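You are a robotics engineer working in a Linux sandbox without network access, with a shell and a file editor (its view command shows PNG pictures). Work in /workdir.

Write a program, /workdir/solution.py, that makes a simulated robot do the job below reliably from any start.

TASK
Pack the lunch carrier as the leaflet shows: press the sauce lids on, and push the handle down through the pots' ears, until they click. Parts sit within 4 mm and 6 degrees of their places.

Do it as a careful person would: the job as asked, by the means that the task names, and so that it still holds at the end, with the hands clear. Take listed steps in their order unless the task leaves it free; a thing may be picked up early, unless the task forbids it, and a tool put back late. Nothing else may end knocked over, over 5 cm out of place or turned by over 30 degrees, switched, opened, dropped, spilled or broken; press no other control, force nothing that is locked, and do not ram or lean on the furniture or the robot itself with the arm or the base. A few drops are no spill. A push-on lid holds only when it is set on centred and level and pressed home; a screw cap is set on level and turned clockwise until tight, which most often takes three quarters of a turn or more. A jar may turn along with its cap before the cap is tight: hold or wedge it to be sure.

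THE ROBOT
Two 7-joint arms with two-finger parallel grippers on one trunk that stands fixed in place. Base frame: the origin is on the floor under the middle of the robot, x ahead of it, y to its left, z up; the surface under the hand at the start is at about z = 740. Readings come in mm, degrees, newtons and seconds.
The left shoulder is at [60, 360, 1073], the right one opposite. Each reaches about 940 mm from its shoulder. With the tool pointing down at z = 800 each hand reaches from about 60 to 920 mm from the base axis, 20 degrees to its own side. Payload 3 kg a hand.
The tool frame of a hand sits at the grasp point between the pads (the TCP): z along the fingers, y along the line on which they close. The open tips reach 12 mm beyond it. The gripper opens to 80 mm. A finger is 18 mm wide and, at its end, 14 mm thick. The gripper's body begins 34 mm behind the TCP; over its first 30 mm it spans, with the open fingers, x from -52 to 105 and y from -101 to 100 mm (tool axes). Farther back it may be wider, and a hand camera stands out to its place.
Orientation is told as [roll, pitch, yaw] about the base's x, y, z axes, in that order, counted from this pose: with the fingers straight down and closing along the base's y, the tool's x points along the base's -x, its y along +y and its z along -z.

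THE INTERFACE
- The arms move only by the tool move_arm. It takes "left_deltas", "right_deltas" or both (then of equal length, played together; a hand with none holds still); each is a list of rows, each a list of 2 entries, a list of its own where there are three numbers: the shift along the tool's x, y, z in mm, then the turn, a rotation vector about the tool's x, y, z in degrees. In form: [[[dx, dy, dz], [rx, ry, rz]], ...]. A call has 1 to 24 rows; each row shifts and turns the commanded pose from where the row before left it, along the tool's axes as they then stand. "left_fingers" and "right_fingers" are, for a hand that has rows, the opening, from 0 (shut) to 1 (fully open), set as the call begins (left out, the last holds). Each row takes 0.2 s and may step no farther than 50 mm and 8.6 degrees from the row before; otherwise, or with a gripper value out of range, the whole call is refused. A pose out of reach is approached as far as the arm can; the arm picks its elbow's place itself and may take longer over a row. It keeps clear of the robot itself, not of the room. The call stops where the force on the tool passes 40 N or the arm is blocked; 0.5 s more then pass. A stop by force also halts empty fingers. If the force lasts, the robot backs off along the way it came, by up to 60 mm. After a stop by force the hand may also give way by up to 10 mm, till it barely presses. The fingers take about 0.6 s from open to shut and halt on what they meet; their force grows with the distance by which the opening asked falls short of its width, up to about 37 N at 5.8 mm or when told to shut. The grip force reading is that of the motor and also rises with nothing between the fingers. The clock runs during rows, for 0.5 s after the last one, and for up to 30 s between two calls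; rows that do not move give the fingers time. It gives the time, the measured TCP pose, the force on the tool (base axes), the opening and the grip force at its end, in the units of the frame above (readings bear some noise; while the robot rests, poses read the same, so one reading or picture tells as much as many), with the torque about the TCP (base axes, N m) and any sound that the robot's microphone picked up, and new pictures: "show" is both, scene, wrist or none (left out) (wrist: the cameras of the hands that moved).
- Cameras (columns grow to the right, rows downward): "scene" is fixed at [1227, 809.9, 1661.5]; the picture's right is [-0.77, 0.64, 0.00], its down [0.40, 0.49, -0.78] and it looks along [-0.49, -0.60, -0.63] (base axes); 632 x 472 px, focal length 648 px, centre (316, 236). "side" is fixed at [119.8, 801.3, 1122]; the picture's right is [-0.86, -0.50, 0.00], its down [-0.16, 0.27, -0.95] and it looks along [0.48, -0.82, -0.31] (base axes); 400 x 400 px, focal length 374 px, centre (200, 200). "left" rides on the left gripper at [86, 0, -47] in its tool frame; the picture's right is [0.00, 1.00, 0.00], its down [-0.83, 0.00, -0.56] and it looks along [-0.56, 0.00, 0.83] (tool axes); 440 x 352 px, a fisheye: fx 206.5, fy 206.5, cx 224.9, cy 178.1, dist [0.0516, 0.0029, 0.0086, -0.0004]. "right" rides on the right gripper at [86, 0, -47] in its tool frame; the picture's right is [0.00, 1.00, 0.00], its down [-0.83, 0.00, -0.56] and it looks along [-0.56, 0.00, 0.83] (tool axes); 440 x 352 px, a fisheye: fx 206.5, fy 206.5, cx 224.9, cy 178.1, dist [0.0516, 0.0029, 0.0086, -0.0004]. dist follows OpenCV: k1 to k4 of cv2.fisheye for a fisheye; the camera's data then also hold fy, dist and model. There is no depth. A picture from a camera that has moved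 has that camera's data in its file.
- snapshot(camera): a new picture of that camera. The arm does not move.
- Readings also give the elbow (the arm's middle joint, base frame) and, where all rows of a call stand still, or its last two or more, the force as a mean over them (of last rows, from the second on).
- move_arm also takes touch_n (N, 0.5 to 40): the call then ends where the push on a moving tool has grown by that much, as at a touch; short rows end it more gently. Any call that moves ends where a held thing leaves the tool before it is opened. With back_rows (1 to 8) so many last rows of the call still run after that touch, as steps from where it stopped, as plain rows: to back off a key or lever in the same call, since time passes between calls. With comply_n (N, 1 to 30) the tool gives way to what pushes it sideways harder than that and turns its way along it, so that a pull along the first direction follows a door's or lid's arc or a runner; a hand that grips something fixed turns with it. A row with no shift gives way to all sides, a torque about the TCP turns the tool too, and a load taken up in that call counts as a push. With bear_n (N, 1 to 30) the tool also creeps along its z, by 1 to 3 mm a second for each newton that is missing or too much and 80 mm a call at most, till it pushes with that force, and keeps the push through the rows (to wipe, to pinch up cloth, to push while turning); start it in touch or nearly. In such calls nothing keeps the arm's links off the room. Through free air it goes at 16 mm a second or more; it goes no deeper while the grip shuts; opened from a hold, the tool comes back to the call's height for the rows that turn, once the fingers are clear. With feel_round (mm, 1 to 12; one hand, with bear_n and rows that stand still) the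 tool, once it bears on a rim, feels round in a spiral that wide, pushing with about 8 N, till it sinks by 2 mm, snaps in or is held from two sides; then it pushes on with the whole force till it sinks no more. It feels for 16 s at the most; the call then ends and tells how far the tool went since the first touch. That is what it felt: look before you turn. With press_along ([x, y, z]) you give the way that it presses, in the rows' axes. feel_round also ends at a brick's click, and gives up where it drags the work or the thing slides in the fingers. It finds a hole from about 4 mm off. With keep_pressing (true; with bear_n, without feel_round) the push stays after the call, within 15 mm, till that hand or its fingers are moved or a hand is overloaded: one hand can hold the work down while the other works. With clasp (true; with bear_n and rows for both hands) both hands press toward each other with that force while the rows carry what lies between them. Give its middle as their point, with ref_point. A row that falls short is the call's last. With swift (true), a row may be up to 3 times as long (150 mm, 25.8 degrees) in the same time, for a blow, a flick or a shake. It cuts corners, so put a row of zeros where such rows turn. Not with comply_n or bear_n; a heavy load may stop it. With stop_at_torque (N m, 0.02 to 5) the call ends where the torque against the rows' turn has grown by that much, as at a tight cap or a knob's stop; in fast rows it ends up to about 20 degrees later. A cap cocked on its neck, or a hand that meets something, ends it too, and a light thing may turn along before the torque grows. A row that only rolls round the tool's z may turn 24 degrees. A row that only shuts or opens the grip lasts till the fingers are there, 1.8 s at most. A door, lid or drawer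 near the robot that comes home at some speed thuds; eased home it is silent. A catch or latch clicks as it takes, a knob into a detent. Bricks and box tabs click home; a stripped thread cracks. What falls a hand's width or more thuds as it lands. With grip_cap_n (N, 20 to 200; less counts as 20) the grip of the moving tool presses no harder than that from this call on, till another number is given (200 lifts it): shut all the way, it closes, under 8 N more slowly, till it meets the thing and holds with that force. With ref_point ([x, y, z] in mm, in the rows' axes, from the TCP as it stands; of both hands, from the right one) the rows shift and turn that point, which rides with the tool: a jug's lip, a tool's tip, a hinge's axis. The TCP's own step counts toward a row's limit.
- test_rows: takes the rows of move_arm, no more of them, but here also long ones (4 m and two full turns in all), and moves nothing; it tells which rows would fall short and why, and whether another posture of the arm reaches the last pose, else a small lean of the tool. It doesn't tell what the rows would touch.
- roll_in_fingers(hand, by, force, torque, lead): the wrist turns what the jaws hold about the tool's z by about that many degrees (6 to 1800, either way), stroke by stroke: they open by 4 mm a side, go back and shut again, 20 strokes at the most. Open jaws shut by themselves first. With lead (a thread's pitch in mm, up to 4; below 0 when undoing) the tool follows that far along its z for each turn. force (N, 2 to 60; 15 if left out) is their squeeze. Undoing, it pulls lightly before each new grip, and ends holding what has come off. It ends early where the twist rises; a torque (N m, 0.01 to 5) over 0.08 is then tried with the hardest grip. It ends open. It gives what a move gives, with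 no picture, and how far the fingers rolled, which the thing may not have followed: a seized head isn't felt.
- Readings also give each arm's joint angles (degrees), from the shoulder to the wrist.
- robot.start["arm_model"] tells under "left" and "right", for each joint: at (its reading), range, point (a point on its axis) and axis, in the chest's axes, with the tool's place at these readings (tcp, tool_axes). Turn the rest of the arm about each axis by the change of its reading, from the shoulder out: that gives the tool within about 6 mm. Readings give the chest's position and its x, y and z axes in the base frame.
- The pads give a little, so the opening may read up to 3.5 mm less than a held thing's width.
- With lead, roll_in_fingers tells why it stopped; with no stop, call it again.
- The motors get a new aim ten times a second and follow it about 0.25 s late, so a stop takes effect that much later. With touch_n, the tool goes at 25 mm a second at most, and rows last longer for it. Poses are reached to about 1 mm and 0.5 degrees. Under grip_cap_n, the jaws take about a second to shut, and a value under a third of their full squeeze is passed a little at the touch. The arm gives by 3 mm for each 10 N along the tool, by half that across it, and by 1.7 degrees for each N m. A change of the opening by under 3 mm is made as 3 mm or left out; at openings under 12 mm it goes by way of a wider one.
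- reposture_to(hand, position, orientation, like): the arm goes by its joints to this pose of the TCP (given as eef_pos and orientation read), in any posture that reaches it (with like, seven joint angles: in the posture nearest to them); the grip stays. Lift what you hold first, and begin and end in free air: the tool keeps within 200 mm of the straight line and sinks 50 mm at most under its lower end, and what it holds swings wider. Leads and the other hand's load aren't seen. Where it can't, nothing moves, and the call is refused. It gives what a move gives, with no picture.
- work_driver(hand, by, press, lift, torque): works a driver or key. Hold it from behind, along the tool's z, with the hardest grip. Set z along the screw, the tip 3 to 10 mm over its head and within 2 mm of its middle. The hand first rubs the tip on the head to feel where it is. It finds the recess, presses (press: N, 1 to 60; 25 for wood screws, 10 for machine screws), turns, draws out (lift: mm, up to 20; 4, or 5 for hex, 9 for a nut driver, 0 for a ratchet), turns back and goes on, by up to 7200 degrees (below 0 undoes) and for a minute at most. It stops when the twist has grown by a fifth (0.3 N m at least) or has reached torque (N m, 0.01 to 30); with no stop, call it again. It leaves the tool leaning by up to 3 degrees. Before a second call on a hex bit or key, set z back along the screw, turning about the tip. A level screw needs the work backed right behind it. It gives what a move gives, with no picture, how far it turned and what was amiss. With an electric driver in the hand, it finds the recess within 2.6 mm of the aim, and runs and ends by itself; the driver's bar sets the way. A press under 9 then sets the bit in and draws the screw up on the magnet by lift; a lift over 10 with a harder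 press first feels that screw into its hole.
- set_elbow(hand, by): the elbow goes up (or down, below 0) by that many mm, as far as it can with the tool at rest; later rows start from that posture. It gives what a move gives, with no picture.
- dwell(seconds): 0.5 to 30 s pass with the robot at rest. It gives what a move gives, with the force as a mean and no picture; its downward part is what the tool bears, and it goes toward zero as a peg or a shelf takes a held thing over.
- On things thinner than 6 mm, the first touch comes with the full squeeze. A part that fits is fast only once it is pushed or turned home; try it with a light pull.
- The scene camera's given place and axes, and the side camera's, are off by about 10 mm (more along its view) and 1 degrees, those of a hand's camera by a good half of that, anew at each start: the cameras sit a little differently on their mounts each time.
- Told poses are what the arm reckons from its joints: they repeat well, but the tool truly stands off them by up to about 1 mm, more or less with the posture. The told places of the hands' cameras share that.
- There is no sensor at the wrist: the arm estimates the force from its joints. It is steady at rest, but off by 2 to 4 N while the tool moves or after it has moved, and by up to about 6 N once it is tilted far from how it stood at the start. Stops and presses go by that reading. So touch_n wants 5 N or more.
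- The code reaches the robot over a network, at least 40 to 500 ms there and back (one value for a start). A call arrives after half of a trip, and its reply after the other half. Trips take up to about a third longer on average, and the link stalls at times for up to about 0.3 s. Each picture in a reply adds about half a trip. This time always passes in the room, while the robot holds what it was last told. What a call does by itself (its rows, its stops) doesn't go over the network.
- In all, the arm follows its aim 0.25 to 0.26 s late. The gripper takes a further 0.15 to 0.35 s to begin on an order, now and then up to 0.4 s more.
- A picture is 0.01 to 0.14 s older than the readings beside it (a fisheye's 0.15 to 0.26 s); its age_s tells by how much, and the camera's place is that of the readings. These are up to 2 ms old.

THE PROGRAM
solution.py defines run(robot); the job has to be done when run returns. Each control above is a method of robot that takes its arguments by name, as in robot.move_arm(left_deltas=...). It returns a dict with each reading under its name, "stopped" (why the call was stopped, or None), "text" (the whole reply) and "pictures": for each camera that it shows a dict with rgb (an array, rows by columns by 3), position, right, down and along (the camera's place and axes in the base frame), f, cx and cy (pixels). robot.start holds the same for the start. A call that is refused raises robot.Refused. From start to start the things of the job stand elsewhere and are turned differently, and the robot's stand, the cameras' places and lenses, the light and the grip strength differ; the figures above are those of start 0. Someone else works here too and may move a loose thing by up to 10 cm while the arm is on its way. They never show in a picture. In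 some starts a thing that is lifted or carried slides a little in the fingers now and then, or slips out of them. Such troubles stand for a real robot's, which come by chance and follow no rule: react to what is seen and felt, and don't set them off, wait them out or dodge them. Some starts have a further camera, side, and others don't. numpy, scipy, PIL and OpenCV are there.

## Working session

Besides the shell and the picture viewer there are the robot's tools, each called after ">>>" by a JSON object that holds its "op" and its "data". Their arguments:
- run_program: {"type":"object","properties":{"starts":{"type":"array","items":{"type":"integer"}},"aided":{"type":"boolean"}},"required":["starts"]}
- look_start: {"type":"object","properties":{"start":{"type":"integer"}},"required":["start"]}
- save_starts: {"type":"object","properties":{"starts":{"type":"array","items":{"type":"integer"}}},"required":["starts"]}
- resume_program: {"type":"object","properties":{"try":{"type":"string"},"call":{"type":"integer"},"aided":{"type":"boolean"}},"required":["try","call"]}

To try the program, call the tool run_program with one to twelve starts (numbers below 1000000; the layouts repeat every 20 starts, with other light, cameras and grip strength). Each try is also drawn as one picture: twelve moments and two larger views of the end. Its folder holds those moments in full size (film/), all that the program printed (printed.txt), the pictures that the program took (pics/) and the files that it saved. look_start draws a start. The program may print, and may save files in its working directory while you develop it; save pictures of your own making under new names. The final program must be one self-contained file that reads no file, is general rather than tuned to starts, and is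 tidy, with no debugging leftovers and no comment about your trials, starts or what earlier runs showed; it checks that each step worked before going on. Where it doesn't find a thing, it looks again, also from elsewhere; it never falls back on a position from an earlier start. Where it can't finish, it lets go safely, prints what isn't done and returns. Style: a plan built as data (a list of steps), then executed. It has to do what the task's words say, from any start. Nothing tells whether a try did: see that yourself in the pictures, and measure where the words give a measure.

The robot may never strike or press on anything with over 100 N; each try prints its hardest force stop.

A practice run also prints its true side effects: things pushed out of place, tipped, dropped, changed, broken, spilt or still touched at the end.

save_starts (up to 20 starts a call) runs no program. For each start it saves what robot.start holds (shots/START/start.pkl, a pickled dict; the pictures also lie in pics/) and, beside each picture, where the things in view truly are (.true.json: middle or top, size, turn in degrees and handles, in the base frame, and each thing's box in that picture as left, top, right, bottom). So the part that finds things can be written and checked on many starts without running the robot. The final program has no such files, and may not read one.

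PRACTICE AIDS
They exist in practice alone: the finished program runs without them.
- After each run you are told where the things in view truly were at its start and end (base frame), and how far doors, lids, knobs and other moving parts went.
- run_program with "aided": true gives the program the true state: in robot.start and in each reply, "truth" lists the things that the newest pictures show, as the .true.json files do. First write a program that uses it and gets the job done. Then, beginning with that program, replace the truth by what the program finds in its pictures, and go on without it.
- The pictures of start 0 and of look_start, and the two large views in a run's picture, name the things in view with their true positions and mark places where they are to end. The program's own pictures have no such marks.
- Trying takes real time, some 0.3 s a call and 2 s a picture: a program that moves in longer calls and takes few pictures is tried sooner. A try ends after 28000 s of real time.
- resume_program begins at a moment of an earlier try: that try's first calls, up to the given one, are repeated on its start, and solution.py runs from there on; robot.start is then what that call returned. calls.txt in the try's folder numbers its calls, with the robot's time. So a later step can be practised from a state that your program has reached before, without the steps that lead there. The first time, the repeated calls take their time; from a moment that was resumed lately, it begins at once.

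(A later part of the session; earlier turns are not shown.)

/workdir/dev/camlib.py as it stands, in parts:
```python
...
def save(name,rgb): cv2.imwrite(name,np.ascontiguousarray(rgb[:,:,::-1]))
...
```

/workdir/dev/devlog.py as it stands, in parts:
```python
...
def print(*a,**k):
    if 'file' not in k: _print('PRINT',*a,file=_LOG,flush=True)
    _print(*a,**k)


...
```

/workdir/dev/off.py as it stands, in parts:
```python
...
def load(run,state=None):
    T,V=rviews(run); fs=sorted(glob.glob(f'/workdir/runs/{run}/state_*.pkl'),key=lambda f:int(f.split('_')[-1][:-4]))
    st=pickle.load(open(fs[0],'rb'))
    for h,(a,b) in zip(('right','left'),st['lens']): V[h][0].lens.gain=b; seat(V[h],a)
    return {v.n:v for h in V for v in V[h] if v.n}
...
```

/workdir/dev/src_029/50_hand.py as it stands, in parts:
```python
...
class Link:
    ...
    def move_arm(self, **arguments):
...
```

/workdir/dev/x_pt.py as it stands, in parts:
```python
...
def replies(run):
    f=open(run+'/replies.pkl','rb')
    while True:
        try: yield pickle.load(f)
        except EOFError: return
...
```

>>> {"op": "resume_program", "data": {"try": "030_start1002", "call": 490, "aided": true}}

```text
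start 1002: the program ran to its end; ended at 997 s after 2 calls; force stops 0; side effects: none; picture: runs/031_start1002/film.png
truly, at the start (base frame, mm): blue carrier pot middle [678.0, -46.0, 773.0], turned 178.0 degrees; yellow carrier pot middle [682.0, 124.0, 773.0], turned -90.0 degrees; green carrier pot middle [521.0, 124.0, 773.0], turned -90.0 degrees; red carrier lid middle [752.0, 321.0, 763.0], turned 107.0 degrees; boiled potato middle [536.0, -275.0, 764.0], turned 166.0 degrees; corn cob slice middle [647.0, -204.0, 761.0], turned 160.0 degrees; boiled potato middle [717.0, -245.0, 764.0], turned -40.0 degrees; corn cob slice middle [633.0, -279.0, 761.0], turned 178.0 degrees; boiled potato middle [528.0, -55.0, 764.0], turned -2.0 degrees; corn cob slice middle [481.0, -220.0, 761.0], turned 91.0 degrees; boiled potato middle [818.0, -301.0, 756.0], turned -87.0 degrees; corn cob slice middle [763.0, -373.0, 759.0], turned 21.0 degrees; chilli sauce cup middle [560.0, 334.0, 762.0], turned -90.0 degrees; chilli sauce cup middle [549.0, 268.0, 762.0], turned 86.0 degrees; sauce cup lid middle [456.0, 371.0, 751.0], turned 2.0 degrees; sauce cup lid middle [464.0, 242.0, 752.0], turned -178.0 degrees
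truly, at the end (base frame, mm): blue carrier pot middle [678.0, -46.0, 773.0], turned 178.0 degrees; yellow carrier pot middle [678.0, -46.0, 818.0], turned 178.0 degrees; green carrier pot middle [678.0, -45.0, 863.0], turned 178.0 degrees; red carrier lid middle [752.0, 321.0, 763.0], turned 107.0 degrees; boiled potato middle [705.0, -18.0, 769.0], turned 118.0 degrees; corn cob slice middle [707.0, -20.0, 811.0], turned 157.0 degrees; boiled potato middle [652.0, -18.0, 769.0], turned 77.0 degrees; corn cob slice middle [652.0, -19.0, 811.0], turned -140.0 degrees; boiled potato middle [704.0, -74.0, 769.0], turned 11.0 degrees; corn cob slice middle [704.0, -75.0, 811.0], turned -167.0 degrees; boiled potato middle [649.0, -71.0, 769.0], turned 153.0 degrees; corn cob slice middle [650.0, -71.0, 811.0], turned -70.0 degrees; chilli sauce cup middle [708.0, -44.0, 857.0], turned -40.0 degrees; chilli sauce cup middle [648.0, -42.0, 857.0], turned 130.0 degrees; sauce cup lid middle [708.0, -44.0, 872.0], turned 11.0 degrees; sauce cup lid middle [648.0, -42.0, 872.0], turned -91.0 degrees
.9, -519.3, 1040.5]
right_orientation: [0.1, 0.1, 0.3]
right_force: [0.6, -1.8, -1.3]
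right_mean force: [0.6, -1.85, -1.25]
right_torque: [-0.01, 0.1, 0.01]
right_finger_gap: 79.9
right_grasp_force: 0.1
right_joint angles: [83.8, 43.1, -112.4, 136.6, 42.4, 69.6, -53.7]
right_elbow: [157.1, -176.1, 1325.0]
left joints allow a turn about the tool's z of: [240.0, -100.0]
chest position: [-0.8, 0.2, 1073.0]
chest axes: [[1.0, 0.0, 0.0006], [0.0, 1.0, 0.0], [-0.0006, 0.0, 1.0]]
992.6 [708.5, -45.7, 887.6] [-0.3, -0.3, -17.5] [-2.4, -0.6, 24.2] 0.0 None None
   {'name': 'green carrier pot', 'centre': [678.0, -45.0, 863.0], 'yaw': 178.0, 'tilt': 0, 'foot_top_z': [838.0, 888.0]}
   {'name': 'chilli sauce cup', 'centre': [709.0, -44.0, 857.0], 'yaw': -40.0, 'tilt': 0, 'foot_top_z': [843.0, 871.0]}
   {'name': 'chilli sauce cup', 'centre': [648.0, -43.0, 857.0], 'yaw': 129.0, 'tilt': 0, 'foot_top_z': [843.0, 871.0]}
   {'name': 'sauce cup lid', 'centre': [709.0, -44.0, 871.0], 'yaw': 11.0, 'tilt': 0, 'foot_top_z': [867.0, 876.0]}
   {'name': 'sauce cup lid', 'centre': [649.0, -43.0, 872.0], 'yaw': -91.0, 'tilt': 0, 'foot_top_z': [867.0, 876.0]}
995.2 [706.7, -43.6, 953.8] [-0.1, 0.1, -17.5] [-0.4, -0.6, -0.4] 0.0 None None
   {'name': 'green carrier pot', 'centre': [678.0, -45.0, 863.0], 'yaw': 178.0, 'tilt': 0, 'foot_top_z': [838.0, 888.0]}
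   {'name': 'chilli sauce cup', 'centre': [708.0, -44.0, 857.0], 'yaw': -40.0, 'tilt': 0, 'foot_top_z': [843.0, 871.0]}
   {'name': 'chilli sauce cup', 'centre': [648.0, -42.0, 857.0], 'yaw': 130.0, 'tilt': 0, 'foot_top_z': [843.0, 871.0]}
   {'name': 'sauce cup lid', 'centre': [708.0, -44.0, 872.0], 'yaw': 11.0, 'tilt': 0, 'foot_top_z': [867.0, 876.0]}
   {'name': 'sauce cup lid', 'centre': [648.0, -42.0, 872.0], 'yaw': -91.0, 'tilt': 0, 'foot_top_z': [867.0, 876.0]}
996.8 [740.2, -53.0, 989.0] [-0.1, 0.1, -17.5] [-1.0, -0.5, 0.0] 0.0 None None
   {'name': 'green carrier pot', 'centre': [678.0, -45.0, 863.0], 'yaw': 178.0, 'tilt': 0, 'foot_top_z': [838.0, 888.0]}
   {'name': 'chilli sauce cup', 'centre': [708.0, -44.0, 857.0], 'yaw': -40.0, 'tilt': 0, 'foot_top_z': [843.0, 871.0]}
   {'name': 'chilli sauce cup', 'centre': [648.0, -42.0, 857.0], 'yaw': 130.0, 'tilt': 0, 'foot_top_z': [843.0, 871.0]}
   {'name': 'sauce cup lid', 'centre': [708.0, -44.0, 872.0], 'yaw': 11.0, 'tilt': 0, 'foot_top_z': [867.0, 876.0]}
   {'name': 'sauce cup lid', 'centre': [648.0, -42.0, 872.0], 'yaw': -91.0, 'tilt': 0, 'foot_top_z': [867.0, 876.0]}
```

```bash
cd /workdir; head -14 runs/031_start1002/printed.txt | cut -c1-200; grep -h "heard" runs/02[6-9]*/log.txt | sed 's/.*heard/heard/' | sort | uniq -c | sort -rn | head -20
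```

```text
t: 992.6
left_eef_pos: [708.5, -45.7, 887.6]
left_orientation: [-0.3, -0.3, -17.5]
left_force: [-2.4, -0.6, 24.2]
left_mean force: [-1.9, -0.78, 22.7]
left_torque: [0.17, 0.14, 0.21]
left_finger_gap: 0.0
left_grasp_force: 17.0
left_joint angles: [10.1, 57.9, 36.0, 65.4, -32.8, 65.9, 28.2]
left_elbow: [350.3, 259.0, 1184.1]
right_eef_pos: [479.9, -519.3, 1040.5]
right_orientation: [0.1, 0.1, 0.3]
right_force: [0.6, -1.8, -1.3]
right_mean force: [0.6, -1.85, -1.25]
    115 heard: snap
     10 heard: snap stops so far: 1, the hardest at 40 N
      6 heard: thud
      1 heard: thud stopped in row 7 (right hand): the held thing left the tool; the commanded pose is now the measured one
      1 heard: thud stopped in row 7 (left hand): the held thing left the tool; the commanded pose is now the measured one
      1 heard: thud stopped in row 14 (right hand): the held thing left the tool; the commanded pose is now the measured one
      1 heard: thud stopped in row 11 (right hand): the held thing left the tool; the commanded pose is now the measured one
```

```bash
cd /workdir; cat > dev/x_lid.py <<'E'
import sys,glob,numpy as np,pickle
for run in sorted(sum((glob.glob(f'/workdir/runs/{a}*') for a in sys.argv[1:]),[])):
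    try: f=open(run+'/replies.pkl','rb')
    except: continue
    R=[]
    while True:
        try: R.append(pickle.load(f))
        except Exception: break
    out=[]
    last=None
    for n,name,kw,r in R:
        h='left' if 'left_deltas' in kw else 'right'
        if kw.get('bear_n') and h+'_eef_pos' in r and r[h+'_eef_pos'][2]<900:
            out.append(f"{int(kw['bear_n'])}:{r[h+'_eef_pos'][2]-880:.1f}"+('S' if 'snap' in str(r.get('heard')) else ''))
        elif 'snap' in str(r.get('heard')) and h+'_eef_pos' in r and r[h+'_eef_pos'][2]<930: out.append(f"[S {r[h+'_eef_pos'][2]-880:.1f} {[k for k in kw if 'deltas' not in k]}]")
        T=[t for t in r.get('truth') or [] if 'cup lid' in t['name'] and 860<t['centre'][2]<880]
        if len(T)==2: last=[int(t['centre'][2]) for t in T]
    print(run[14:],' '.join(out),last)
E
python3 dev/x_lid.py 025 026 027 028 029 | cut -c1-200
```

```text
025_start500 24:7.0S 6:7.3 24:11.1 6:11.6 8:8.4 24:6.7S 6:7.3 [870, 870]
025_start501 24:6.7S 6:7.1 24:6.6S 6:7.0 [870, 870]
025_start502 24:6.4S 6:6.8 24:10.9 6:11.4 8:7.9 24:6.3S 6:6.7 [870, 870]
025_start504 24:6.9S 6:7.3 24:6.2S 6:6.6 [870, 870]
025_start506 24:7.3S 6:7.8 24:7.2S 6:7.7 [870, 870]
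025_start508 24:5.7S 6:6.1 24:5.8S 6:6.3 [870, 870]
025_start509 24:6.5S 6:6.9 24:6.4S 6:6.8 [870, 870]
025_start510 24:6.9S 6:7.2 24:6.6S 6:7.0 [870, 870]
025_start514 24:6.7S 6:7.1 24:11.0 6:11.5 8:7.9 24:6.2S 6:6.6 [870, 870]
025_start515 24:6.8S 6:7.3 24:6.8S 6:7.2 [870, 870]
025_start516 24:6.7S 6:7.1 24:6.6S 6:7.0 [870, 870]
025_start519 24:6.9S 6:7.3 24:6.9S 6:7.4 [870, 870]
026_start601 6:8.0 24:6.5S 6:6.9 6:8.0 24:6.3S 6:6.7 [870, 870]
026_start603 6:10.0 24:6.5S 6:7.0 6:8.3 24:6.3S 6:6.8 [870, 870]
026_start605 6:7.5 24:6.2S 6:6.6 6:9.6 24:5.7S 6:6.1 [870, 870]
026_start606  None
026_start607  None
026_start608  None
026_start611  None
026_start612  None
026_start613 6:8.5 24:6.7S 6:7.1 6:9.3 24:6.7S 6:7.1 [870, 870]
026_start617 6:11.3 24:7.0S 6:7.3 6:10.9 24:6.9S 6:7.3 [870, 870]
026_start618 6:8.8 24:7.0S 6:7.5 6:10.6 24:6.7S 6:7.1 [870, 870]
026_start619 6:11.8 24:10.8 6:11.6 8:8.5 6:8.5 24:6.7S 6:7.2 6:11.9 24:6.8S 6:7.3 [870, 870]
027_start700 6:11.7 24:6.8S 6:7.2 6:11.6 24:11.1 6:11.6 8:8.0 6:8.1 24:6.8S 6:7.2 [870, 870]
027_start702 6:8.6 24:6.5S 6:6.9 6:11.4 24:10.2 6:11.1 8:11.2 6:11.3 24:10.1 6:11.2 8:6.7S 6:6.7 24:6.3 6:6.7 [870, 870]
027_start704 6:9.6 24:6.8S 6:7.3 6:8.7 24:7.0S 6:7.2 [870, 870]
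027_start707 6:8.3 24:7.0S 6:7.4 6:8.3 24:6.8S 6:7.2 [870, 870]
027_start708 6:8.4 24:6.7S 6:7.1 6:8.3 24:6.6S 6:7.0 [870, 870]
027_start709 6:8.4 24:6.8S 6:7.3 6:8.3 24:7.0S 6:7.5 [870, 870]
027_start710 6:8.7 24:7.3S 6:7.7 6:8.8 24:7.5S 6:7.9 [870, 870]
027_start711 6:8.3 24:6.7S 6:7.2 6:10.3 24:6.8S 6:7.3 [870, 870]
027_start713 6:9.8 24:6.8S 6:7.3 6:11.3 24:10.3 6:10.7 8:8.2 6:8.3 24:6.8S 6:7.2 [870, 870]
027_start715 6:9.6 24:7.0S 6:7.5 6:9.1 24:7.2S 6:7.6 [870, 870]
027_start717 6:8.4 24:7.0S 6:7.4 6:8.3 24:6.9S 6:7.3 [870, 870]
027_start719 6:8.8 24:7.1S 6:7.5 6:8.8 24:7.1S 6:7.5 [870, 870]
028_start800 6:12.1 24:11.6 6:12.1 8:12.1 6:12.0 24:11.6 6:11.9 8:12.0 6:12.1 24:11.6 6:11.9 6:10.5 24:10.0 6:10.5 8:8.5 6:8.6 24:6.9S 6:7.6 6:11.5 24:9.9 6:11.1 8:11.1 6:11.3 24:10.1 6:11.3 8:7.9 6:8
028_start801 6:10.2 24:6.9S 6:7.3 6:10.3 24:6.9S 6:7.3 [870, 870]
028_start802 6:11.7 24:6.9S 6:7.4 6:8.7 24:7.1S 6:7.5 [870, 870]
028_start804 6:9.0 24:7.3S 6:7.8 6:9.1 24:7.4S 6:7.9 [870, 870]
028_start809 6:11.8 24:11.0 6:11.6 8:8.4 6:8.5 24:7.0S 6:7.4 6:8.7 24:6.8S 6:7.3 [870, 870]
028_start810 6:11.5 24:6.8S 6:7.0 6:8.3 24:6.6S 6:7.0 [870, 870]
028_start811 6:8.6 24:6.8S 6:7.3 6:8.8 24:6.9S 6:7.3 [870, 870]
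028_start813 6:11.7 24:6.8S 6:7.3 6:8.1 24:6.4S 6:6.8 [870, 870]
028_start818 6:9.6 24:7.8S 6:8.1 6:9.1 24:7.5S 6:8.0 [870, 870]
028_start820 6:7.3 24:5.8S 6:6.2 6:10.2 24:9.7 6:10.3 8:10.1 6:10.1 24:5.9S 6:6.3 [870, 870]
028_start821 6:8.4 24:7.0S 6:7.4 6:8.0 24:6.5S 6:6.9 [870, 870]
028_start833  None
029_start900 6:11.2 24:6.4S 6:6.9 6:8.4 24:6.3S 6:6.7 [870, 870]
029_start901 6:11.2 24:6.6S 6:7.0 6:8.1 24:6.6S 6:7.0 [870, 870]
029_start905 6:10.4 24:5.7S 6:6.0 6:8.2 24:6.6S 6:7.0 [870, 870]
029_start907 6:8.4 24:6.1S 6:6.5 6:8.8 24:6.1S 6:6.5 [870, 870]
029_start909 6:8.4 24:6.7S 6:7.2 6:9.5 24:6.9S 6:7.4 [870, 870]
029_start911 6:8.8 24:6.6S 6:7.0 6:8.3 24:6.5S 6:6.9 [870, 870]
029_start913 6:7.8 24:6.1S 6:6.5 6:8.8 24:7.0S 6:7.4 [870, 870]
029_start915 6:9.0 24:6.6S 6:7.0 6:7.9 24:6.7S 6:7.1 [870, 870]
029_start918 6:11.1 24:10.3 6:11.0 8:10.9 6:11.0 24:10.2 6:11.2 8:10.7 6:11.1 24:6.1S 6:6.6 6:8.5 24:6.2S 6:6.6 [870, 870]
029_start919 6:11.0 24:6.2S 6:6.6 6:8.0 24:6.3S 6:6.7 [870, 870]
029_start929 6:8.2 24:6.6S 6:7.0 6:12.0 24:11.2 6:11.8 8:11.8 6:11.9 24:11.2 6:11.6 8:8.1 6:8.1 24:6.8S 6:7.2 [870, 870]
029_start933 6:9.4 24:7.1S 6:7.6 6:11.4 24:10.7 6:11.5 8:7.3S 6:7.3 24:6.9 6:7.3 [870, 870]
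```

```bash
cd /workdir; cat > solution.py <<'E'
import numpy as np
def show(tag, r):
    print(tag, r['t'], r['left_eef_pos'], r['left_orientation'], r['left_force'], r['left_finger_gap'], 'HEARD', r.get('heard'), r.get('stopped'),
          [(t['name'][-3:], t['centre'], t['tilt']) for t in r.get('truth') or [] if 'cup' in t['name'] and t['centre'][2] > 840 and t['centre'][0] < 680])
def run(robot):
    show('start', robot.start)
    Z=[[0,0,0],[0,0,0]]
    def up(mm): return [[[0,0,-mm/4],[0,0,0]]]*4+[Z]*2
    show('6', robot.move_arm(left_deltas=[Z]*6, bear_n=6, show='wrist'))
    show('24', robot.move_arm(left_deltas=[[[1.8,0,0],[0,0,0]]]*0+[Z]*7, bear_n=24, show='wrist'))
    show('6', robot.move_arm(left_deltas=[Z]*4, bear_n=6, show='wrist'))
    show('up', robot.move_arm(left_deltas=up(8), show='wrist'))
    show('wait', robot.move_arm(left_deltas=[Z]*15, show='wrist'))
    show('6', robot.move_arm(left_deltas=[Z]*6, bear_n=6, show='wrist'))
    show('30', robot.move_arm(left_deltas=[Z]*12, bear_n=30, show='wrist'))
    show('6', robot.move_arm(left_deltas=[Z]*4, bear_n=6, show='wrist'))
    show('up', robot.move_arm(left_deltas=up(40), show='wrist'))
E
```

```text
(no output)
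```

>>> {"op": "resume_program", "data": {"try": "030_start1002", "call": 447, "aided": true}}

```text
start 1002: the program ran to its end; ended at 928 s after 9 calls; force stops 0; side effects: none; picture: runs/032_start1002/film.png
truly, at the start (base frame, mm): blue carrier pot middle [678.0, -46.0, 773.0], turned 178.0 degrees; yellow carrier pot middle [682.0, 124.0, 773.0], turned -90.0 degrees; green carrier pot middle [521.0, 124.0, 773.0], turned -90.0 degrees; red carrier lid middle [752.0, 321.0, 763.0], turned 107.0 degrees; boiled potato middle [536.0, -275.0, 764.0], turned 166.0 degrees; corn cob slice middle [647.0, -204.0, 761.0], turned 160.0 degrees; boiled potato middle [717.0, -245.0, 764.0], turned -40.0 degrees; corn cob slice middle [633.0, -279.0, 761.0], turned 178.0 degrees; boiled potato middle [528.0, -55.0, 764.0], turned -2.0 degrees; corn cob slice middle [481.0, -220.0, 761.0], turned 91.0 degrees; boiled potato middle [818.0, -301.0, 756.0], turned -87.0 degrees; corn cob slice middle [763.0, -373.0, 759.0], turned 21.0 degrees; chilli sauce cup middle [560.0, 334.0, 762.0], turned -90.0 degrees; chilli sauce cup middle [549.0, 268.0, 762.0], turned 86.0 degrees; sauce cup lid middle [456.0, 371.0, 751.0], turned 2.0 degrees; sauce cup lid middle [464.0, 242.0, 752.0], turned -178.0 degrees
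truly, at the end (base frame, mm): blue carrier pot middle [678.0, -46.0, 773.0], turned 178.0 degrees; yellow carrier pot middle [678.0, -46.0, 818.0], turned 178.0 degrees; green carrier pot middle [678.0, -46.0, 863.0], turned 178.0 degrees; red carrier lid middle [752.0, 321.0, 763.0], turned 107.0 degrees; boiled potato middle [705.0, -18.0, 769.0], turned 118.0 degrees; corn cob slice middle [707.0, -20.0, 811.0], turned 157.0 degrees; boiled potato middle [652.0, -18.0, 769.0], turned 77.0 degrees; corn cob slice middle [653.0, -19.0, 811.0], turned -140.0 degrees; boiled potato middle [705.0, -75.0, 769.0], turned 11.0 degrees; corn cob slice middle [705.0, -76.0, 811.0], turned -167.0 degrees; boiled potato middle [650.0, -72.0, 769.0], turned 153.0 degrees; corn cob slice middle [650.0, -72.0, 811.0], turned -70.0 degrees; chilli sauce cup middle [709.0, -46.0, 857.0], turned -40.0 degrees; chilli sauce cup middle [649.0, -44.0, 857.0], turned 129.0 degrees; sauce cup lid middle [456.0, 371.0, 751.0], turned 2.0 degrees; sauce cup lid middle [649.0, -44.0, 872.0], turned -91.0 degrees
start 908.4 [648.9, -42.6, 888.1] [-0.1, 0.0, -32.6] [-0.7, -0.7, 6.6] 0.0 HEARD None None [('cup', [649.0, -43.0, 857.0], 0), ('lid', [649.0, -43.0, 872.0], 0)]
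6 910.2 [648.6, -42.5, 888.1] [-0.1, 0.0, -32.6] [-0.4, -1.0, 4.9] 0.0 HEARD None None [('cup', [649.0, -43.0, 857.0], 0), ('lid', [649.0, -43.0, 872.0], 0)]
24 912.3 [649.3, -43.6, 887.8] [0.0, -0.2, -32.6] [-4.5, 2.7, 24.0] 0.0 HEARD None None [('cup', [649.0, -44.0, 857.0], 0), ('lid', [649.0, -44.0, 871.0], 0)]
6 913.8 [649.2, -43.5, 888.2] [-0.1, 0.0, -32.6] [-0.6, -0.9, 6.7] 0.0 HEARD None None [('cup', [649.0, -44.0, 857.0], 0), ('lid', [649.0, -44.0, 872.0], 0)]
up 915.6 [648.7, -42.1, 893.4] [-0.1, 0.0, -32.6] [-0.5, -1.4, 1.0] 0.0 HEARD None None [('cup', [649.0, -43.0, 857.0], 0), ('lid', [649.0, -43.0, 872.0], 0)]
wait 919.3 [648.7, -42.1, 893.3] [-0.1, 0.0, -32.6] [-0.4, -1.4, 1.0] 0.0 HEARD None None [('cup', [649.0, -43.0, 857.0], 0), ('lid', [649.0, -43.0, 872.0], 0)]
6 921.1 [648.8, -42.1, 888.2] [0.0, 0.0, -32.6] [-2.0, 0.7, 5.4] 0.0 HEARD None None [('cup', [649.0, -43.0, 857.0], 0), ('lid', [649.0, -43.0, 872.0], 0)]
30 924.1 [649.5, -43.4, 887.7] [0.0, -0.6, -32.6] [-4.3, 3.4, 30.8] 0.0 HEARD None None [('cup', [650.0, -44.0, 857.0], 0), ('lid', [650.0, -44.0, 871.0], 0)]
6 925.6 [649.0, -43.0, 888.2] [-0.1, -0.2, -32.6] [-0.3, -0.8, 6.7] 0.0 HEARD None None [('cup', [649.0, -44.0, 857.0], 0), ('lid', [649.0, -44.0, 872.0], 0)]
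up 927.4 [648.3, -42.4, 925.1] [-0.1, 0.0, -32.6] [-0.4, -0.3, -0.2] 0.0 HEARD None None [('cup', [649.0, -44.0, 857.0], 0), ('lid', [649.0, -44.0, 872.0], 0)]
```

```bash
cd /workdir; cat > solution.py <<'E'
import numpy as np
def show(tag, r):
    print(tag, r['t'], r['left_eef_pos'], r['left_orientation'], r['left_force'], r['left_finger_gap'], 'HEARD', r.get('heard'), r.get('stopped'),
          [(t['name'][-3:], t['centre'], t['tilt']) for t in r.get('truth') or [] if 'cup' in t['name'] and t['centre'][2] > 840 and t['centre'][0] < 680])
def run(robot):
    show('start', robot.start)
    Z=[[0,0,0],[0,0,0]]
    def up(mm): return [[[0,0,-mm/4],[0,0,0]]]*4+[Z]*2
    show('up', robot.move_arm(left_deltas=up(30)+[[[0,0,0],[0,0,-30.6/4]]]*4+[Z]*2))
    show('open', robot.move_arm(left_deltas=[Z]*6, left_fingers=55/80))
    z=robot.move_arm(left_deltas=[Z])['left_eef_pos'][2]
    show('down', robot.move_arm(left_deltas=[[[0,0,(z-881)/8],[0,0,0]]]*8+[Z]*2, touch_n=10, show='wrist'))
    show('shut', robot.move_arm(left_deltas=[Z]*6, left_fingers=0, grip_cap_n=20))
    show('lift', robot.move_arm(left_deltas=up(8), show='wrist'))
    show('lift', robot.move_arm(left_deltas=up(8), show='wrist'))
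    show('back', robot.move_arm(left_deltas=up(-15.5), touch_n=10))
    show('open', robot.move_arm(left_deltas=[Z]*6, left_fingers=55/80))
    show('up', robot.move_arm(left_deltas=up(40), show='wrist'))
E
```

```text
(no output)
```

>>> {"op": "resume_program", "data": {"try": "030_start1002", "call": 447, "aided": true}}

```text
start 1002: the program ran to its end; ended at 929 s after 10 calls; force stops 0; side effects: none; picture: runs/033_start1002/film.png
truly, at the start (base frame, mm): blue carrier pot middle [678.0, -46.0, 773.0], turned 178.0 degrees; yellow carrier pot middle [682.0, 124.0, 773.0], turned -90.0 degrees; green carrier pot middle [521.0, 124.0, 773.0], turned -90.0 degrees; red carrier lid middle [752.0, 321.0, 763.0], turned 107.0 degrees; boiled potato middle [536.0, -275.0, 764.0], turned 166.0 degrees; corn cob slice middle [647.0, -204.0, 761.0], turned 160.0 degrees; boiled potato middle [717.0, -245.0, 764.0], turned -40.0 degrees; corn cob slice middle [633.0, -279.0, 761.0], turned 178.0 degrees; boiled potato middle [528.0, -55.0, 764.0], turned -2.0 degrees; corn cob slice middle [481.0, -220.0, 761.0], turned 91.0 degrees; boiled potato middle [818.0, -301.0, 756.0], turned -87.0 degrees; corn cob slice middle [763.0, -373.0, 759.0], turned 21.0 degrees; chilli sauce cup middle [560.0, 334.0, 762.0], turned -90.0 degrees; chilli sauce cup middle [549.0, 268.0, 762.0], turned 86.0 degrees; sauce cup lid middle [456.0, 371.0, 751.0], turned 2.0 degrees; sauce cup lid middle [464.0, 242.0, 752.0], turned -178.0 degrees
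truly, at the end (base frame, mm): blue carrier pot middle [678.0, -46.0, 773.0], turned 178.0 degrees; yellow carrier pot middle [678.0, -46.0, 818.0], turned 178.0 degrees; green carrier pot middle [678.0, -45.0, 863.0], turned 177.0 degrees; red carrier lid middle [752.0, 321.0, 763.0], turned 107.0 degrees; chilli sauce cup middle [709.0, -46.0, 857.0], turned -40.0 degrees; sauce cup lid middle [456.0, 371.0, 751.0], turned 2.0 degrees; sauce cup lid middle [649.0, -42.0, 872.0], turned -91.0 degrees; carrier handle middle [598.0, -386.0, 755.0], turned -90.0 degrees; lunch board middle [599.0, -51.0, 744.0], turned -90.0 degrees; lunch carrier leaflet middle [888.0, -33.0, 873.0], turned -88.0 degrees; red t-shirt middle [776.0, -607.0, 772.0], its own corners (two of the hem, then the upper outer ends) [[758.0, -616.0, 761.0], [779.0, -622.0, 741.0], [795.0, -547.0, 741.0], [800.0, -712.0, 747.0]], the middle of its top edge [838.0, -611.0, 741.0], 19% lying open
start 908.4 [648.9, -42.6, 888.1] [-0.1, 0.0, -32.6] [-0.7, -0.7, 6.6] 0.0 HEARD None None [('lid', [649.0, -43.0, 872.0], 0)]
up 911.4 [648.0, -41.8, 915.6] [-0.1, 0.0, -2.1] [-0.7, 0.3, 0.1] 0.0 HEARD None None [('lid', [649.0, -43.0, 872.0], 0)]
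open 913.8 [648.0, -41.7, 915.5] [-0.1, 0.0, -2.1] [-0.7, 0.3, 0.2] 55.5 HEARD None None [('lid', [649.0, -43.0, 872.0], 0)]
down 917.2 [648.4, -42.0, 880.4] [-0.1, 0.0, -2.1] [-1.6, -0.3, 0.7] 55.5 HEARD None None [('lid', [649.0, -43.0, 872.0], 0)]
shut 919.6 [648.4, -42.0, 880.5] [-0.1, 0.0, -2.1] [-1.7, -0.2, 0.7] 50.3 HEARD None None [('lid', [649.0, -42.0, 872.0], 0)]
lift 921.5 [648.5, -41.8, 888.7] [-0.1, 0.0, -2.1] [-0.5, -0.3, -0.4] 50.3 HEARD None None [('lid', [649.0, -42.0, 880.0], 0)]
lift 923.3 [648.3, -41.6, 896.9] [-0.1, 0.0, -2.1] [-0.4, 0.0, -0.4] 50.3 HEARD None None [('cup', [649.0, -42.0, 873.0], 0), ('lid', [649.0, -42.0, 888.0], 0)]
back 925.1 [648.1, -41.8, 881.2] [-0.1, 0.1, -2.1] [-0.2, 0.0, 1.1] 50.3 HEARD None None [('cup', [649.0, -42.0, 858.0], 0), ('lid', [649.0, -42.0, 872.0], 0)]
open 927.4 [648.1, -41.8, 881.2] [-0.1, 0.1, -2.1] [-0.1, 0.4, 1.6] 55.5 HEARD None None [('cup', [649.0, -42.0, 857.0], 0), ('lid', [649.0, -42.0, 872.0], 0)]
up 929.2 [648.3, -41.9, 921.2] [-0.1, 0.1, -2.1] [-1.1, 1.0, -1.2] 55.5 HEARD None None [('lid', [649.0, -42.0, 872.0], 0)]
```

```bash
cd /workdir; cp dev/final_030.py solution.py; cut -c1-170 runs/030_start1011/printed.txt | uniq -c; ls runs/030_start1011/pics | grep png | tr '\n' ' ' | cut -c1-1800; grep -n "nudge\|PRINT\|CHECK corn" runs/028_start811/log.txt | cut -c1-200
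```

```text
      1 a corn slice into each quarter of the yellow pot: the fingers met something on their way to the corn slice
      7 a corn slice into each quarter of the yellow pot: the corn slice sits 4 mm and 0 degrees off its place
      1 a corn slice into each quarter of the yellow pot: the corn slice sits 5 mm and 0 degrees off its place
      1 a corn slice into each quarter of the yellow pot: the corn slice sits 4 mm and 0 degrees off its place
      3 a corn slice into each quarter of the yellow pot: the corn slice sits 5 mm and 0 degrees off its place
      1 a corn slice into each quarter of the yellow pot: the corn slice sits 4 mm and 0 degrees off its place
      3 a corn slice into each quarter of the yellow pot: the corn slice sits 5 mm and 0 degrees off its place
      2 a corn slice into each quarter of the yellow pot: the corn slice sits 4 mm and 0 degrees off its place
      1 a sauce cup into each ring of the green pot: the right hand did not arrive: out of reach
      1 The lunch carrier is packed.
000_left.png 000_right.png 000_scene.png 000_side.png 004_right.png 006_right.png 009_right.png 012_right.png 014_right.png 017_right.png 020_right.png 022_right.png 025_right.png 029_left.png 032_left.png 034_left.png 037_left.png 039_left.png 042_left.png 045_left.png 047_left.png 050_left.png 054_right.png 057_right.png 065_right.png 073_right.png 086_right.png 088_right.png 091_right.png 098_right.png 1000_right.png 1002_right.png 1005_right.png 1007_right.png 1009_right.png 1012_left.png 1014_left.png 1016_left.png 1019_right.png 1021_right.png 1023_right.png 1027_right.png 1029_right.png 1031_right.png 1034_left.png 1036_left.png 1038_left.png 1041_right.png 1043_right.png 1045_right.png 1047_right.png 1049_right.png 1051_right.png 1054_left.png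 1057_left.png 1059_left.png 1062_right.png 1064_right.png 1066_right.png 1068_right.png 106_right.png 1070_right.png 1072_right.png 1075_left.png 1077_left.png 1079_left.png 1082_right.png 1084_right.png 1086_right.png 108_right.png 1090_right.png 1092_right.png 1094_right.png 1097_left.png 1099_left.png 1101_left.png 1104_right.png 1106_right.png 1109_right.png 1111_right.png 1113_right.png 1115_right.png 1118_left.png 111_right.png 1120_left.png 1122_left.png 1125_right.png 1127_right.png 1129_right.png 1131_right.png 1133_right.png 1135_right.png 1138_left.png 1140_left.png 1142_left.png 1145_right.png 1147_right.png 1149_right.png 1153_right.png 1155_right.png 1157_right.png 1160_left.png 1162_left.png 1164_left.png 1168_right.png 1170_right.png 1172_right.png 1174_right.png 1176_right.png 1178_right.png 1181_left.png 1183_left.png 1185_left.png 1188_right.png 118_right.png 1190_right.png 1192_right.png 1194_right.png 1196_right.png 1198_right.png 1201_left.png 1203_left.png 1205_left.png 1208_right.png 1210_right.png 
337:CHECK corn slice err [-0.8  0.2  0. ]y-0.0t0.0 agree 0.91 shift [ 0.1 -0.3] | true-est [-0.8  0.5  0.4] tilt 0
365:CHECK corn slice err [ 0.1 -3.2  0. ]y-0.0t0.0 agree 0.84 shift [-0.3 -0.4] | true-est [-0.2  1.2  0.5] tilt 0
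366:TAG nudge right cost 106 corn slice[ 670.2 -174.2  797.5]y45.0t0.1 pick [ 666.7 -177.8  828.5]rpy[ 0. -7. 45.] put [ 663.5 -177.8  828.5]rpy[ 0. -7. 45.]
370:PRINT a corn slice into each quarter of the yellow pot: the fingers met something on their way to the corn slice
400:CHECK corn slice err [ 0.3 -3.9 -0.1]y0.0t2.1 agree 0.86 shift [-0.4 -0.2] | true-est [-0.8  0.   0.7] tilt 0
428:CHECK corn slice err [-0.2 -0.2  0. ]y-0.0t0.0 agree 0.88 shift [-0.5 -0.2] | true-est [-1.   0.1  0.4] tilt 0
456:CHECK corn slice err [-0.4 -0.2  0. ]y-0.0t0.0 agree 0.92 shift [-0.5 -0.1] | true-est [-0.9  0.5  0.5] tilt 0
694:PRINT The lunch carrier is packed.
```

```bash
cd /workdir; ls runs/030_start1011/pics | grep png | sort -n | sed 's/.png//;s/_right/r/;s/_left/l/' | head -110 | tr '\n' ' '; sed -n 352,400p runs/028_start811/log.txt | grep -v "n1  {'show" | cut -c1-210; cat dev/off.py
```

```text
000l 000r 000_scene 000_side 004r 006r 009r 012r 014r 017r 020r 022r 025r 029l 032l 034l 037l 039l 042l 045l 047l 050l 054r 057r 065r 073r 086r 088r 091r 098r 106r 108r 111r 118r 126r 129r 131r 135r 137r 150r 152r 156r 158r 170r 173r 175r 182r 189r 191r 194r 200r 208r 210r 212r 219r 227r 229r 231r 238r 245r 253r 255r 257r 260l 263l 265l 268r 270r 272r 277r 279r 281r 284l 286l 288l 292r 294r 296r 298r 300r 302r 305l 308l 310l 313r 315r 317r 322r 324r 326r 329l 331l 333l 337r 339r 341r 343r 345r 347r 350l 352l 354l 358r 360r 362r 364r 366r 368r 371l 373l HOLD corn slice slide 0.0 agree 0.69 used False | true-est [ 1.6  0.7 -0.2] tilt 0
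FOLLOW True yellow pot[ 640.5 -200.6  793. ]y89.3t0.1 moved [-0.1  0.4] 0.0 agree 0.69 | true-est [-0.6  0.6 -0. ] tilt 0 yaw -0.3
   #226 r t474 n3   [665.0, -177.0, 876.7] [0.3, -6.9, 44.4] F [-1.1, -0.5, 2.0] g 35.6 18.9
   #227 r t475 n2   [664.9, -177.6, 852.3] [-0.1, -6.7, 44.4] F [-1.1, -0.7, 0.5] g 35.6 18.3
   #228 r t478 n9  {'touch_n': 7} [665.6, -177.2, 832.0] [0.0, -6.6, 44.4] F [0.2, 0.3, 1.2] g 35.6 18.0
LOWER short 0.1 end [ 667.9 -174.   797.5]y44.3t0.1 is [ 668.7 -174.2  805.1]y44.3t0.3
THREAD True calls 3 is [ 668.7 -174.2  805.1]y44.3t0.3
   #229 r t480 n5  {'fingers': 0.51} [665.6, -177.2, 832.0] [0.0, -6.6, 44.4] F [0.2, 0.3, 1.5] g 40.4 0.1
   #230 r t482 n7   [661.8, -180.7, 876.8] [0.0, -6.7, 44.4] F [-0.9, 0.1, -0.5] g 40.4 0.1
TAG inspect corn slice
   #231 r t484 n7   [717.0, -126.9, 921.4] [0.3, 18.2, 44.7] F [-0.5, -1.2, -0.2] g 40.4 0.2
FOLLOW True yellow pot[ 640.4 -201.2  793. ]y90.0t0.1 moved [-0.1 -0.6] 0.8 agree 0.85 | true-est [-0.5  1.2 -0. ] tilt 0 yaw -1.0
CHECK corn slice err [ 0.1 -3.2  0. ]y-0.0t0.0 agree 0.84 shift [-0.3 -0.4] | true-est [-0.2  1.2  0.5] tilt 0
TAG nudge right cost 106 corn slice[ 670.2 -174.2  797.5]y45.0t0.1 pick [ 666.7 -177.8  828.5]rpy[ 0. -7. 45.] put [ 663.5 -177.8  828.5]rpy[ 0. -7. 45.]
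   #233 r t487 n7  {'fingers': 0.52} [663.4, -182.0, 873.2] [-0.1, -6.8, 44.8] F [0.4, 1.5, 1.3] g 40.4 0.1
   #234 r t489 n6  {'touch_n': 10} [665.4, -179.8, 848.6] [0.0, -6.7, 44.8] F [0.1, -0.8, 0.4] g 40.4 0.1
   #235 r t491 n8  {'touch_n': 7} [666.9, -178.7, 833.2] [0.0, -7.0, 45.1] F [0.1, 0.0, 1.2] g 40.4 0.1 stopped in row 7 (right hand): the force on the tool changed by as much as was asked; the commanded pose n
PRINT a corn slice into each quarter of the yellow pot: the fingers met something on their way to the corn slice
   #236 r t493 n5  {'fingers': 0.58} [666.9, -178.6, 833.3] [0.0, -7.0, 45.1] F [0.1, 0.0, 1.1] g 46.4 0.0
   #237 r t495 n7   [663.1, -182.2, 878.4] [0.0, -7.0, 45.1] F [-0.8, -0.6, -1.8] g 46.4 0.1
TAG survey corn slice
   #238 r t498 n12  {'fingers': 1.0} [619.3, -140.0, 1010.7] [0.0, 14.7, 0.2] F [-0.6, -1.3, -0.5] g 80.0 0.0
   #240 r t502 n9  {'fingers': 1.0} [618.6, -359.7, 1010.1] [0.0, 14.8, -0.1] F [0.4, 0.7, 0.1] g 80.0 0.1
   #242 r t505 n9  {'fingers': 1.0} [619.1, -580.0, 1009.7] [0.3, 15.0, 0.0] F [-0.2, 0.7, -0.1] g 80.0 0.1
   #244 r t508 n7   [480.1, -519.5, 1040.4] [0.0, -0.1, 0.0] F [0.5, -1.2, -0.1] g 80.0 0.0
   #245 l t512 n17  {'fingers': 1.0} [617.6, -20.9, 1010.2] [0.0, 14.9, 0.0] F [0.0, -0.5, 1.4] g 80.0 0.1
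   #247 l t516 n9  {'fingers': 1.0} [620.0, 180.2, 1009.9] [0.0, 15.1, 0.0] F [-0.2, -1.5, 1.1] g 80.0 0.0
   #249 l t519 n8  {'fingers': 1.0} [621.3, 379.4, 1009.9] [0.0, 15.1, -0.2] F [-0.4, -1.1, 1.8] g 80.0 0.1
FOLLOW True yellow pot[ 640.3 -201.7  793. ]y89.3t0.1 moved [ 0.4 -0.4] -0.8 agree 0.70 | true-est [-0.4  1.7 -0. ] tilt 0 yaw -0.3
   #251 l t525 n9   [481.3, 519.9, 1040.2] [-0.1, 0.3, -0.2] F [0.4, -2.2, 0.4] g 80.0 0.1
   #252 r t528 n13   [673.8, -214.4, 920.7] [-0.4, 18.0, -60.2] F [-0.6, -1.9, -1.3] g 80.0 0.0
   #254 r t531 n6   [673.0, -304.5, 922.3] [0.0, 18.0, -60.0] F [-0.4, 0.7, 0.2] g 80.0 0.0
FOLLOW True yellow pot[ 640.2 -201.2  793. ]y89.5t0.1 moved [-0.2  0.5] 0.2 agree 0.77 | true-est [-0.2  1.2 -0. ] tilt 0 yaw -0.5
SCENE green pot[522.7 -26.6 748. ]y-90.0t0.1 red lid[753.5 200.7 747.5]y-0.0t0.1 handle[ 680.5 -536.9  756. ]y89.8t90.0 corn slice[ 471.  -512.1  748. ]y-0.0t0.0 corn slice[ 461.9 -433.8  748. ]y0.0t0.0 sauce c
STATE 255
TAG inspect corn slice
   #256 r t533 n2   [704.2, -232.3, 921.4] [-0.3, 18.0, -60.1] F [-1.0, -0.7, -0.2] g 80.0 0.0
FOLLOW True yellow pot[ 640.2 -201.1  793. ]y89.5t0.1 moved [0.  0.1] 0.0 agree 0.88 | true-est [-0.2  1.1 -0. ] tilt 0 yaw -0.5
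CHECK corn slice err [ 0.3 -3.9 -0.1]y0.0t2.1 agree 0.86 shift [-0.4 -0.2] | true-est [-0.8  0.   0.7] tilt 0
import glob, json, os, sys, pickle, numpy as np, cv2, time
import camlib, rec
src=''.join(open(f).read() for f in sorted(glob.glob('/workdir/dev/src/*.py')))
open('/tmp/sol_off.py','w').write(src)
exec(compile(src,'/tmp/sol_off.py','exec'),globals())
np.set_printoptions(precision=2,suppress=True,linewidth=200)
def canvas(v,sc=2): return cv2.resize(np.clip(v.rgb*v.lens.gain,0,255).astype(np.uint8),None,fx=sc,fy=sc,interpolation=cv2.INTER_CUBIC)
def dots(im,uv,col,sc=2,r=1):
    for p in np.asarray(uv).reshape(-1,2):
        if np.all(np.abs(p)<5000): cv2.circle(im,(int(round(((p[0]+.5)*sc-.5)*16)),int(round(((p[1]+.5)*sc-.5)*16))),int(r*16),col,-1,cv2.LINE_AA,4)
def montage(name,ims,cols):
    h=max(i.shape[0] for i in ims); w=max(i.shape[1] for i in ims)
    ims=[cv2.copyMakeBorder(i,0,h-i.shape[0],0,w-i.shape[1],cv2.BORDER_CONSTANT) for i in ims]
    while len(ims)%cols: ims.append(np.zeros_like(ims[0]))
    camlib.save(f'/workdir/v/{name}.png',np.vstack([np.hstack(ims[i:i+cols]) for i in range(0,len(ims),cols)]))
def plane(v,o,ex,ey,w,h,res,grid=10):
    gx,gy=np.meshgrid(np.arange(-w/2,w/2,res),np.arange(-h/2,h/2,res))
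    im=np.clip(v.colours(np.asarray(o,float)+gx[...,None]*np.asarray(ex)+gy[...,None]*np.asarray(ey)),0,255).astype(np.uint8).copy()
    if grid:
        for g in np.arange(-(w//2//grid)*grid,w/2+1,grid):
            for k in np.arange(-(h//2//grid)*grid,h/2+1,grid):
                cv2.circle(im,(int(round((g+w/2)/res)),int(round((k+h/2)/res))),2 if (g==0 or k==0) else 1,(0,255,255),-1)
    return im
def top(v,o,w,h,res,grid=10): return plane(v,o,[0,1,0],[1,0,0],w,h,res,grid)
def overlay(v,outline,pose,sc=2,crop=None,text=None,im=None):
    im=canvas(v,sc) if im is None else im; P=[]
    for s in outline:
        e=Edges(v,s,pose,2); uv=v.project(pose@e.points); P.append(uv)
        dots(im,uv[e.good],(0,255,0),sc,1); dots(im,uv[e.visible&~e.good],(255,0,255),sc,1)
    if crop:
        c=(np.concatenate(P).mean(0)*sc).astype(int); im=cv2.getRectSubPix(im,(crop,crop),(float(c[0]),float(c[1])))
    if text: cv2.putText(im,text,(3,14),0,.45,(255,255,0),1)
    return im
def rviews(run):
    R=rec.load(run); out={}
    for h in ('right','left'):
        L=Lens(); out[h]=[]
        for n,name,kw,r in R:
            if 'rgb' in (r.get('pictures') or {}).get(h,{}):
                ro,pi,ya=r[h+'_orientation']
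                v=View(r['pictures'][h],Pose(r[h+'_eef_pos'],attitude(ya,pi,ro)),r[h+'_finger_gap'],L); v.tag=r['tag'] or 'start'; v.n=n; v.truth=r.get('truth'); v.hand=h; out[h].append(v)
        if out[h]: L.balance(out[h][1:4] or out[h])
    return R[0][3].get('truth'),out
def seat(views,x):
    views[0].lens.seat=np.array(x)
    for v in views: v.reseat()
def tpose(t):
    return upright(vec(*t['centre'][:2],t['centre'][2]-t['size'][2]/2),t['yaw'])
def load(run,state=None):
    T,V=rviews(run); fs=sorted(glob.glob(f'/workdir/runs/{run}/state_*.pkl'),key=lambda f:int(f.split('_')[-1][:-4]))
    st=pickle.load(open(fs[0],'rb'))
    for h,(a,b) in zip(('right','left'),st['lens']): V[h][0].lens.gain=b; seat(V[h],a)
    return {v.n:v for h in V for v in V[h] if v.n}
def scene_at(run,n):
    fs=sorted(glob.glob(f'/workdir/runs/{run}/state_*.pkl'),key=lambda f:int(f.split('_')[-1][:-4]))
    st=pickle.load(open([f for f in fs if int(f.split('_')[-1][:-4])<=n][-1],'rb')); K={k.name:k for k in KINDS}
    s=Scene(Pose(),Pose()); s.board.top,s.leaflet.top=(Pose(*b) for b in st['blocks'])
    s.things=[Thing(K[n],Pose(p,a),*k) for n,p,a,*k in st['things']]; return s
```

```bash
cd /workdir; python3 - <<'E'
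from PIL import Image, ImageDraw
names=['227_right','229_right','231_right','238_right','245_right','268_right','270_right','272_right']
W=Image.new('RGB',(440*4,352*2))
for i,n in enumerate(names):
    im=Image.open(f'runs/030_start1011/pics/{n}.png').convert('RGB'); ImageDraw.Draw(im).text((5,5),n,fill=(255,255,0)); W.paste(im,(440*(i%4),352*(i//4)))
W.save('v/a.png')
im=Image.open('runs/030_start1011/pics/245_right.png').convert('RGB').crop((120,50,330,260)).resize((840,840),Image.BICUBIC); im.save('v/b.png')
E
ls runs/030_start1011/pics | grep png | sort -n | sed 's/.png//;s/_right/r/;s/_left/l/' | tail -75 | tr '\n' ' '
```

```text
1331l 1334r 1336r 1338r 1342r 1344r 1346r 1349l 1351l 1353l 1357r 1359r 1361r 1363r 1365r 1367r 1370l 1372l 1374l 1377r 1379r 1381r 1383r 1385r 1387r 1390l 1392l 1394l 1397r 1399r 1401r 1411r 1413r 1415r 1421r 1428r 1431r 1433r 1439r 1446r 1448r 1450r 1456r 1463r 1465r 1467r 1473r 1480r 1486r 1488r 1490r 1493l 1495l 1497l 1501r 1504r 1510r 1517r 1519r 1521r 1527r 1534r 1542r 1544r 1550r 1557r 1566l 1568l 1581r 1583r 1589r 1596r 1598r 1600r 1606r 
```

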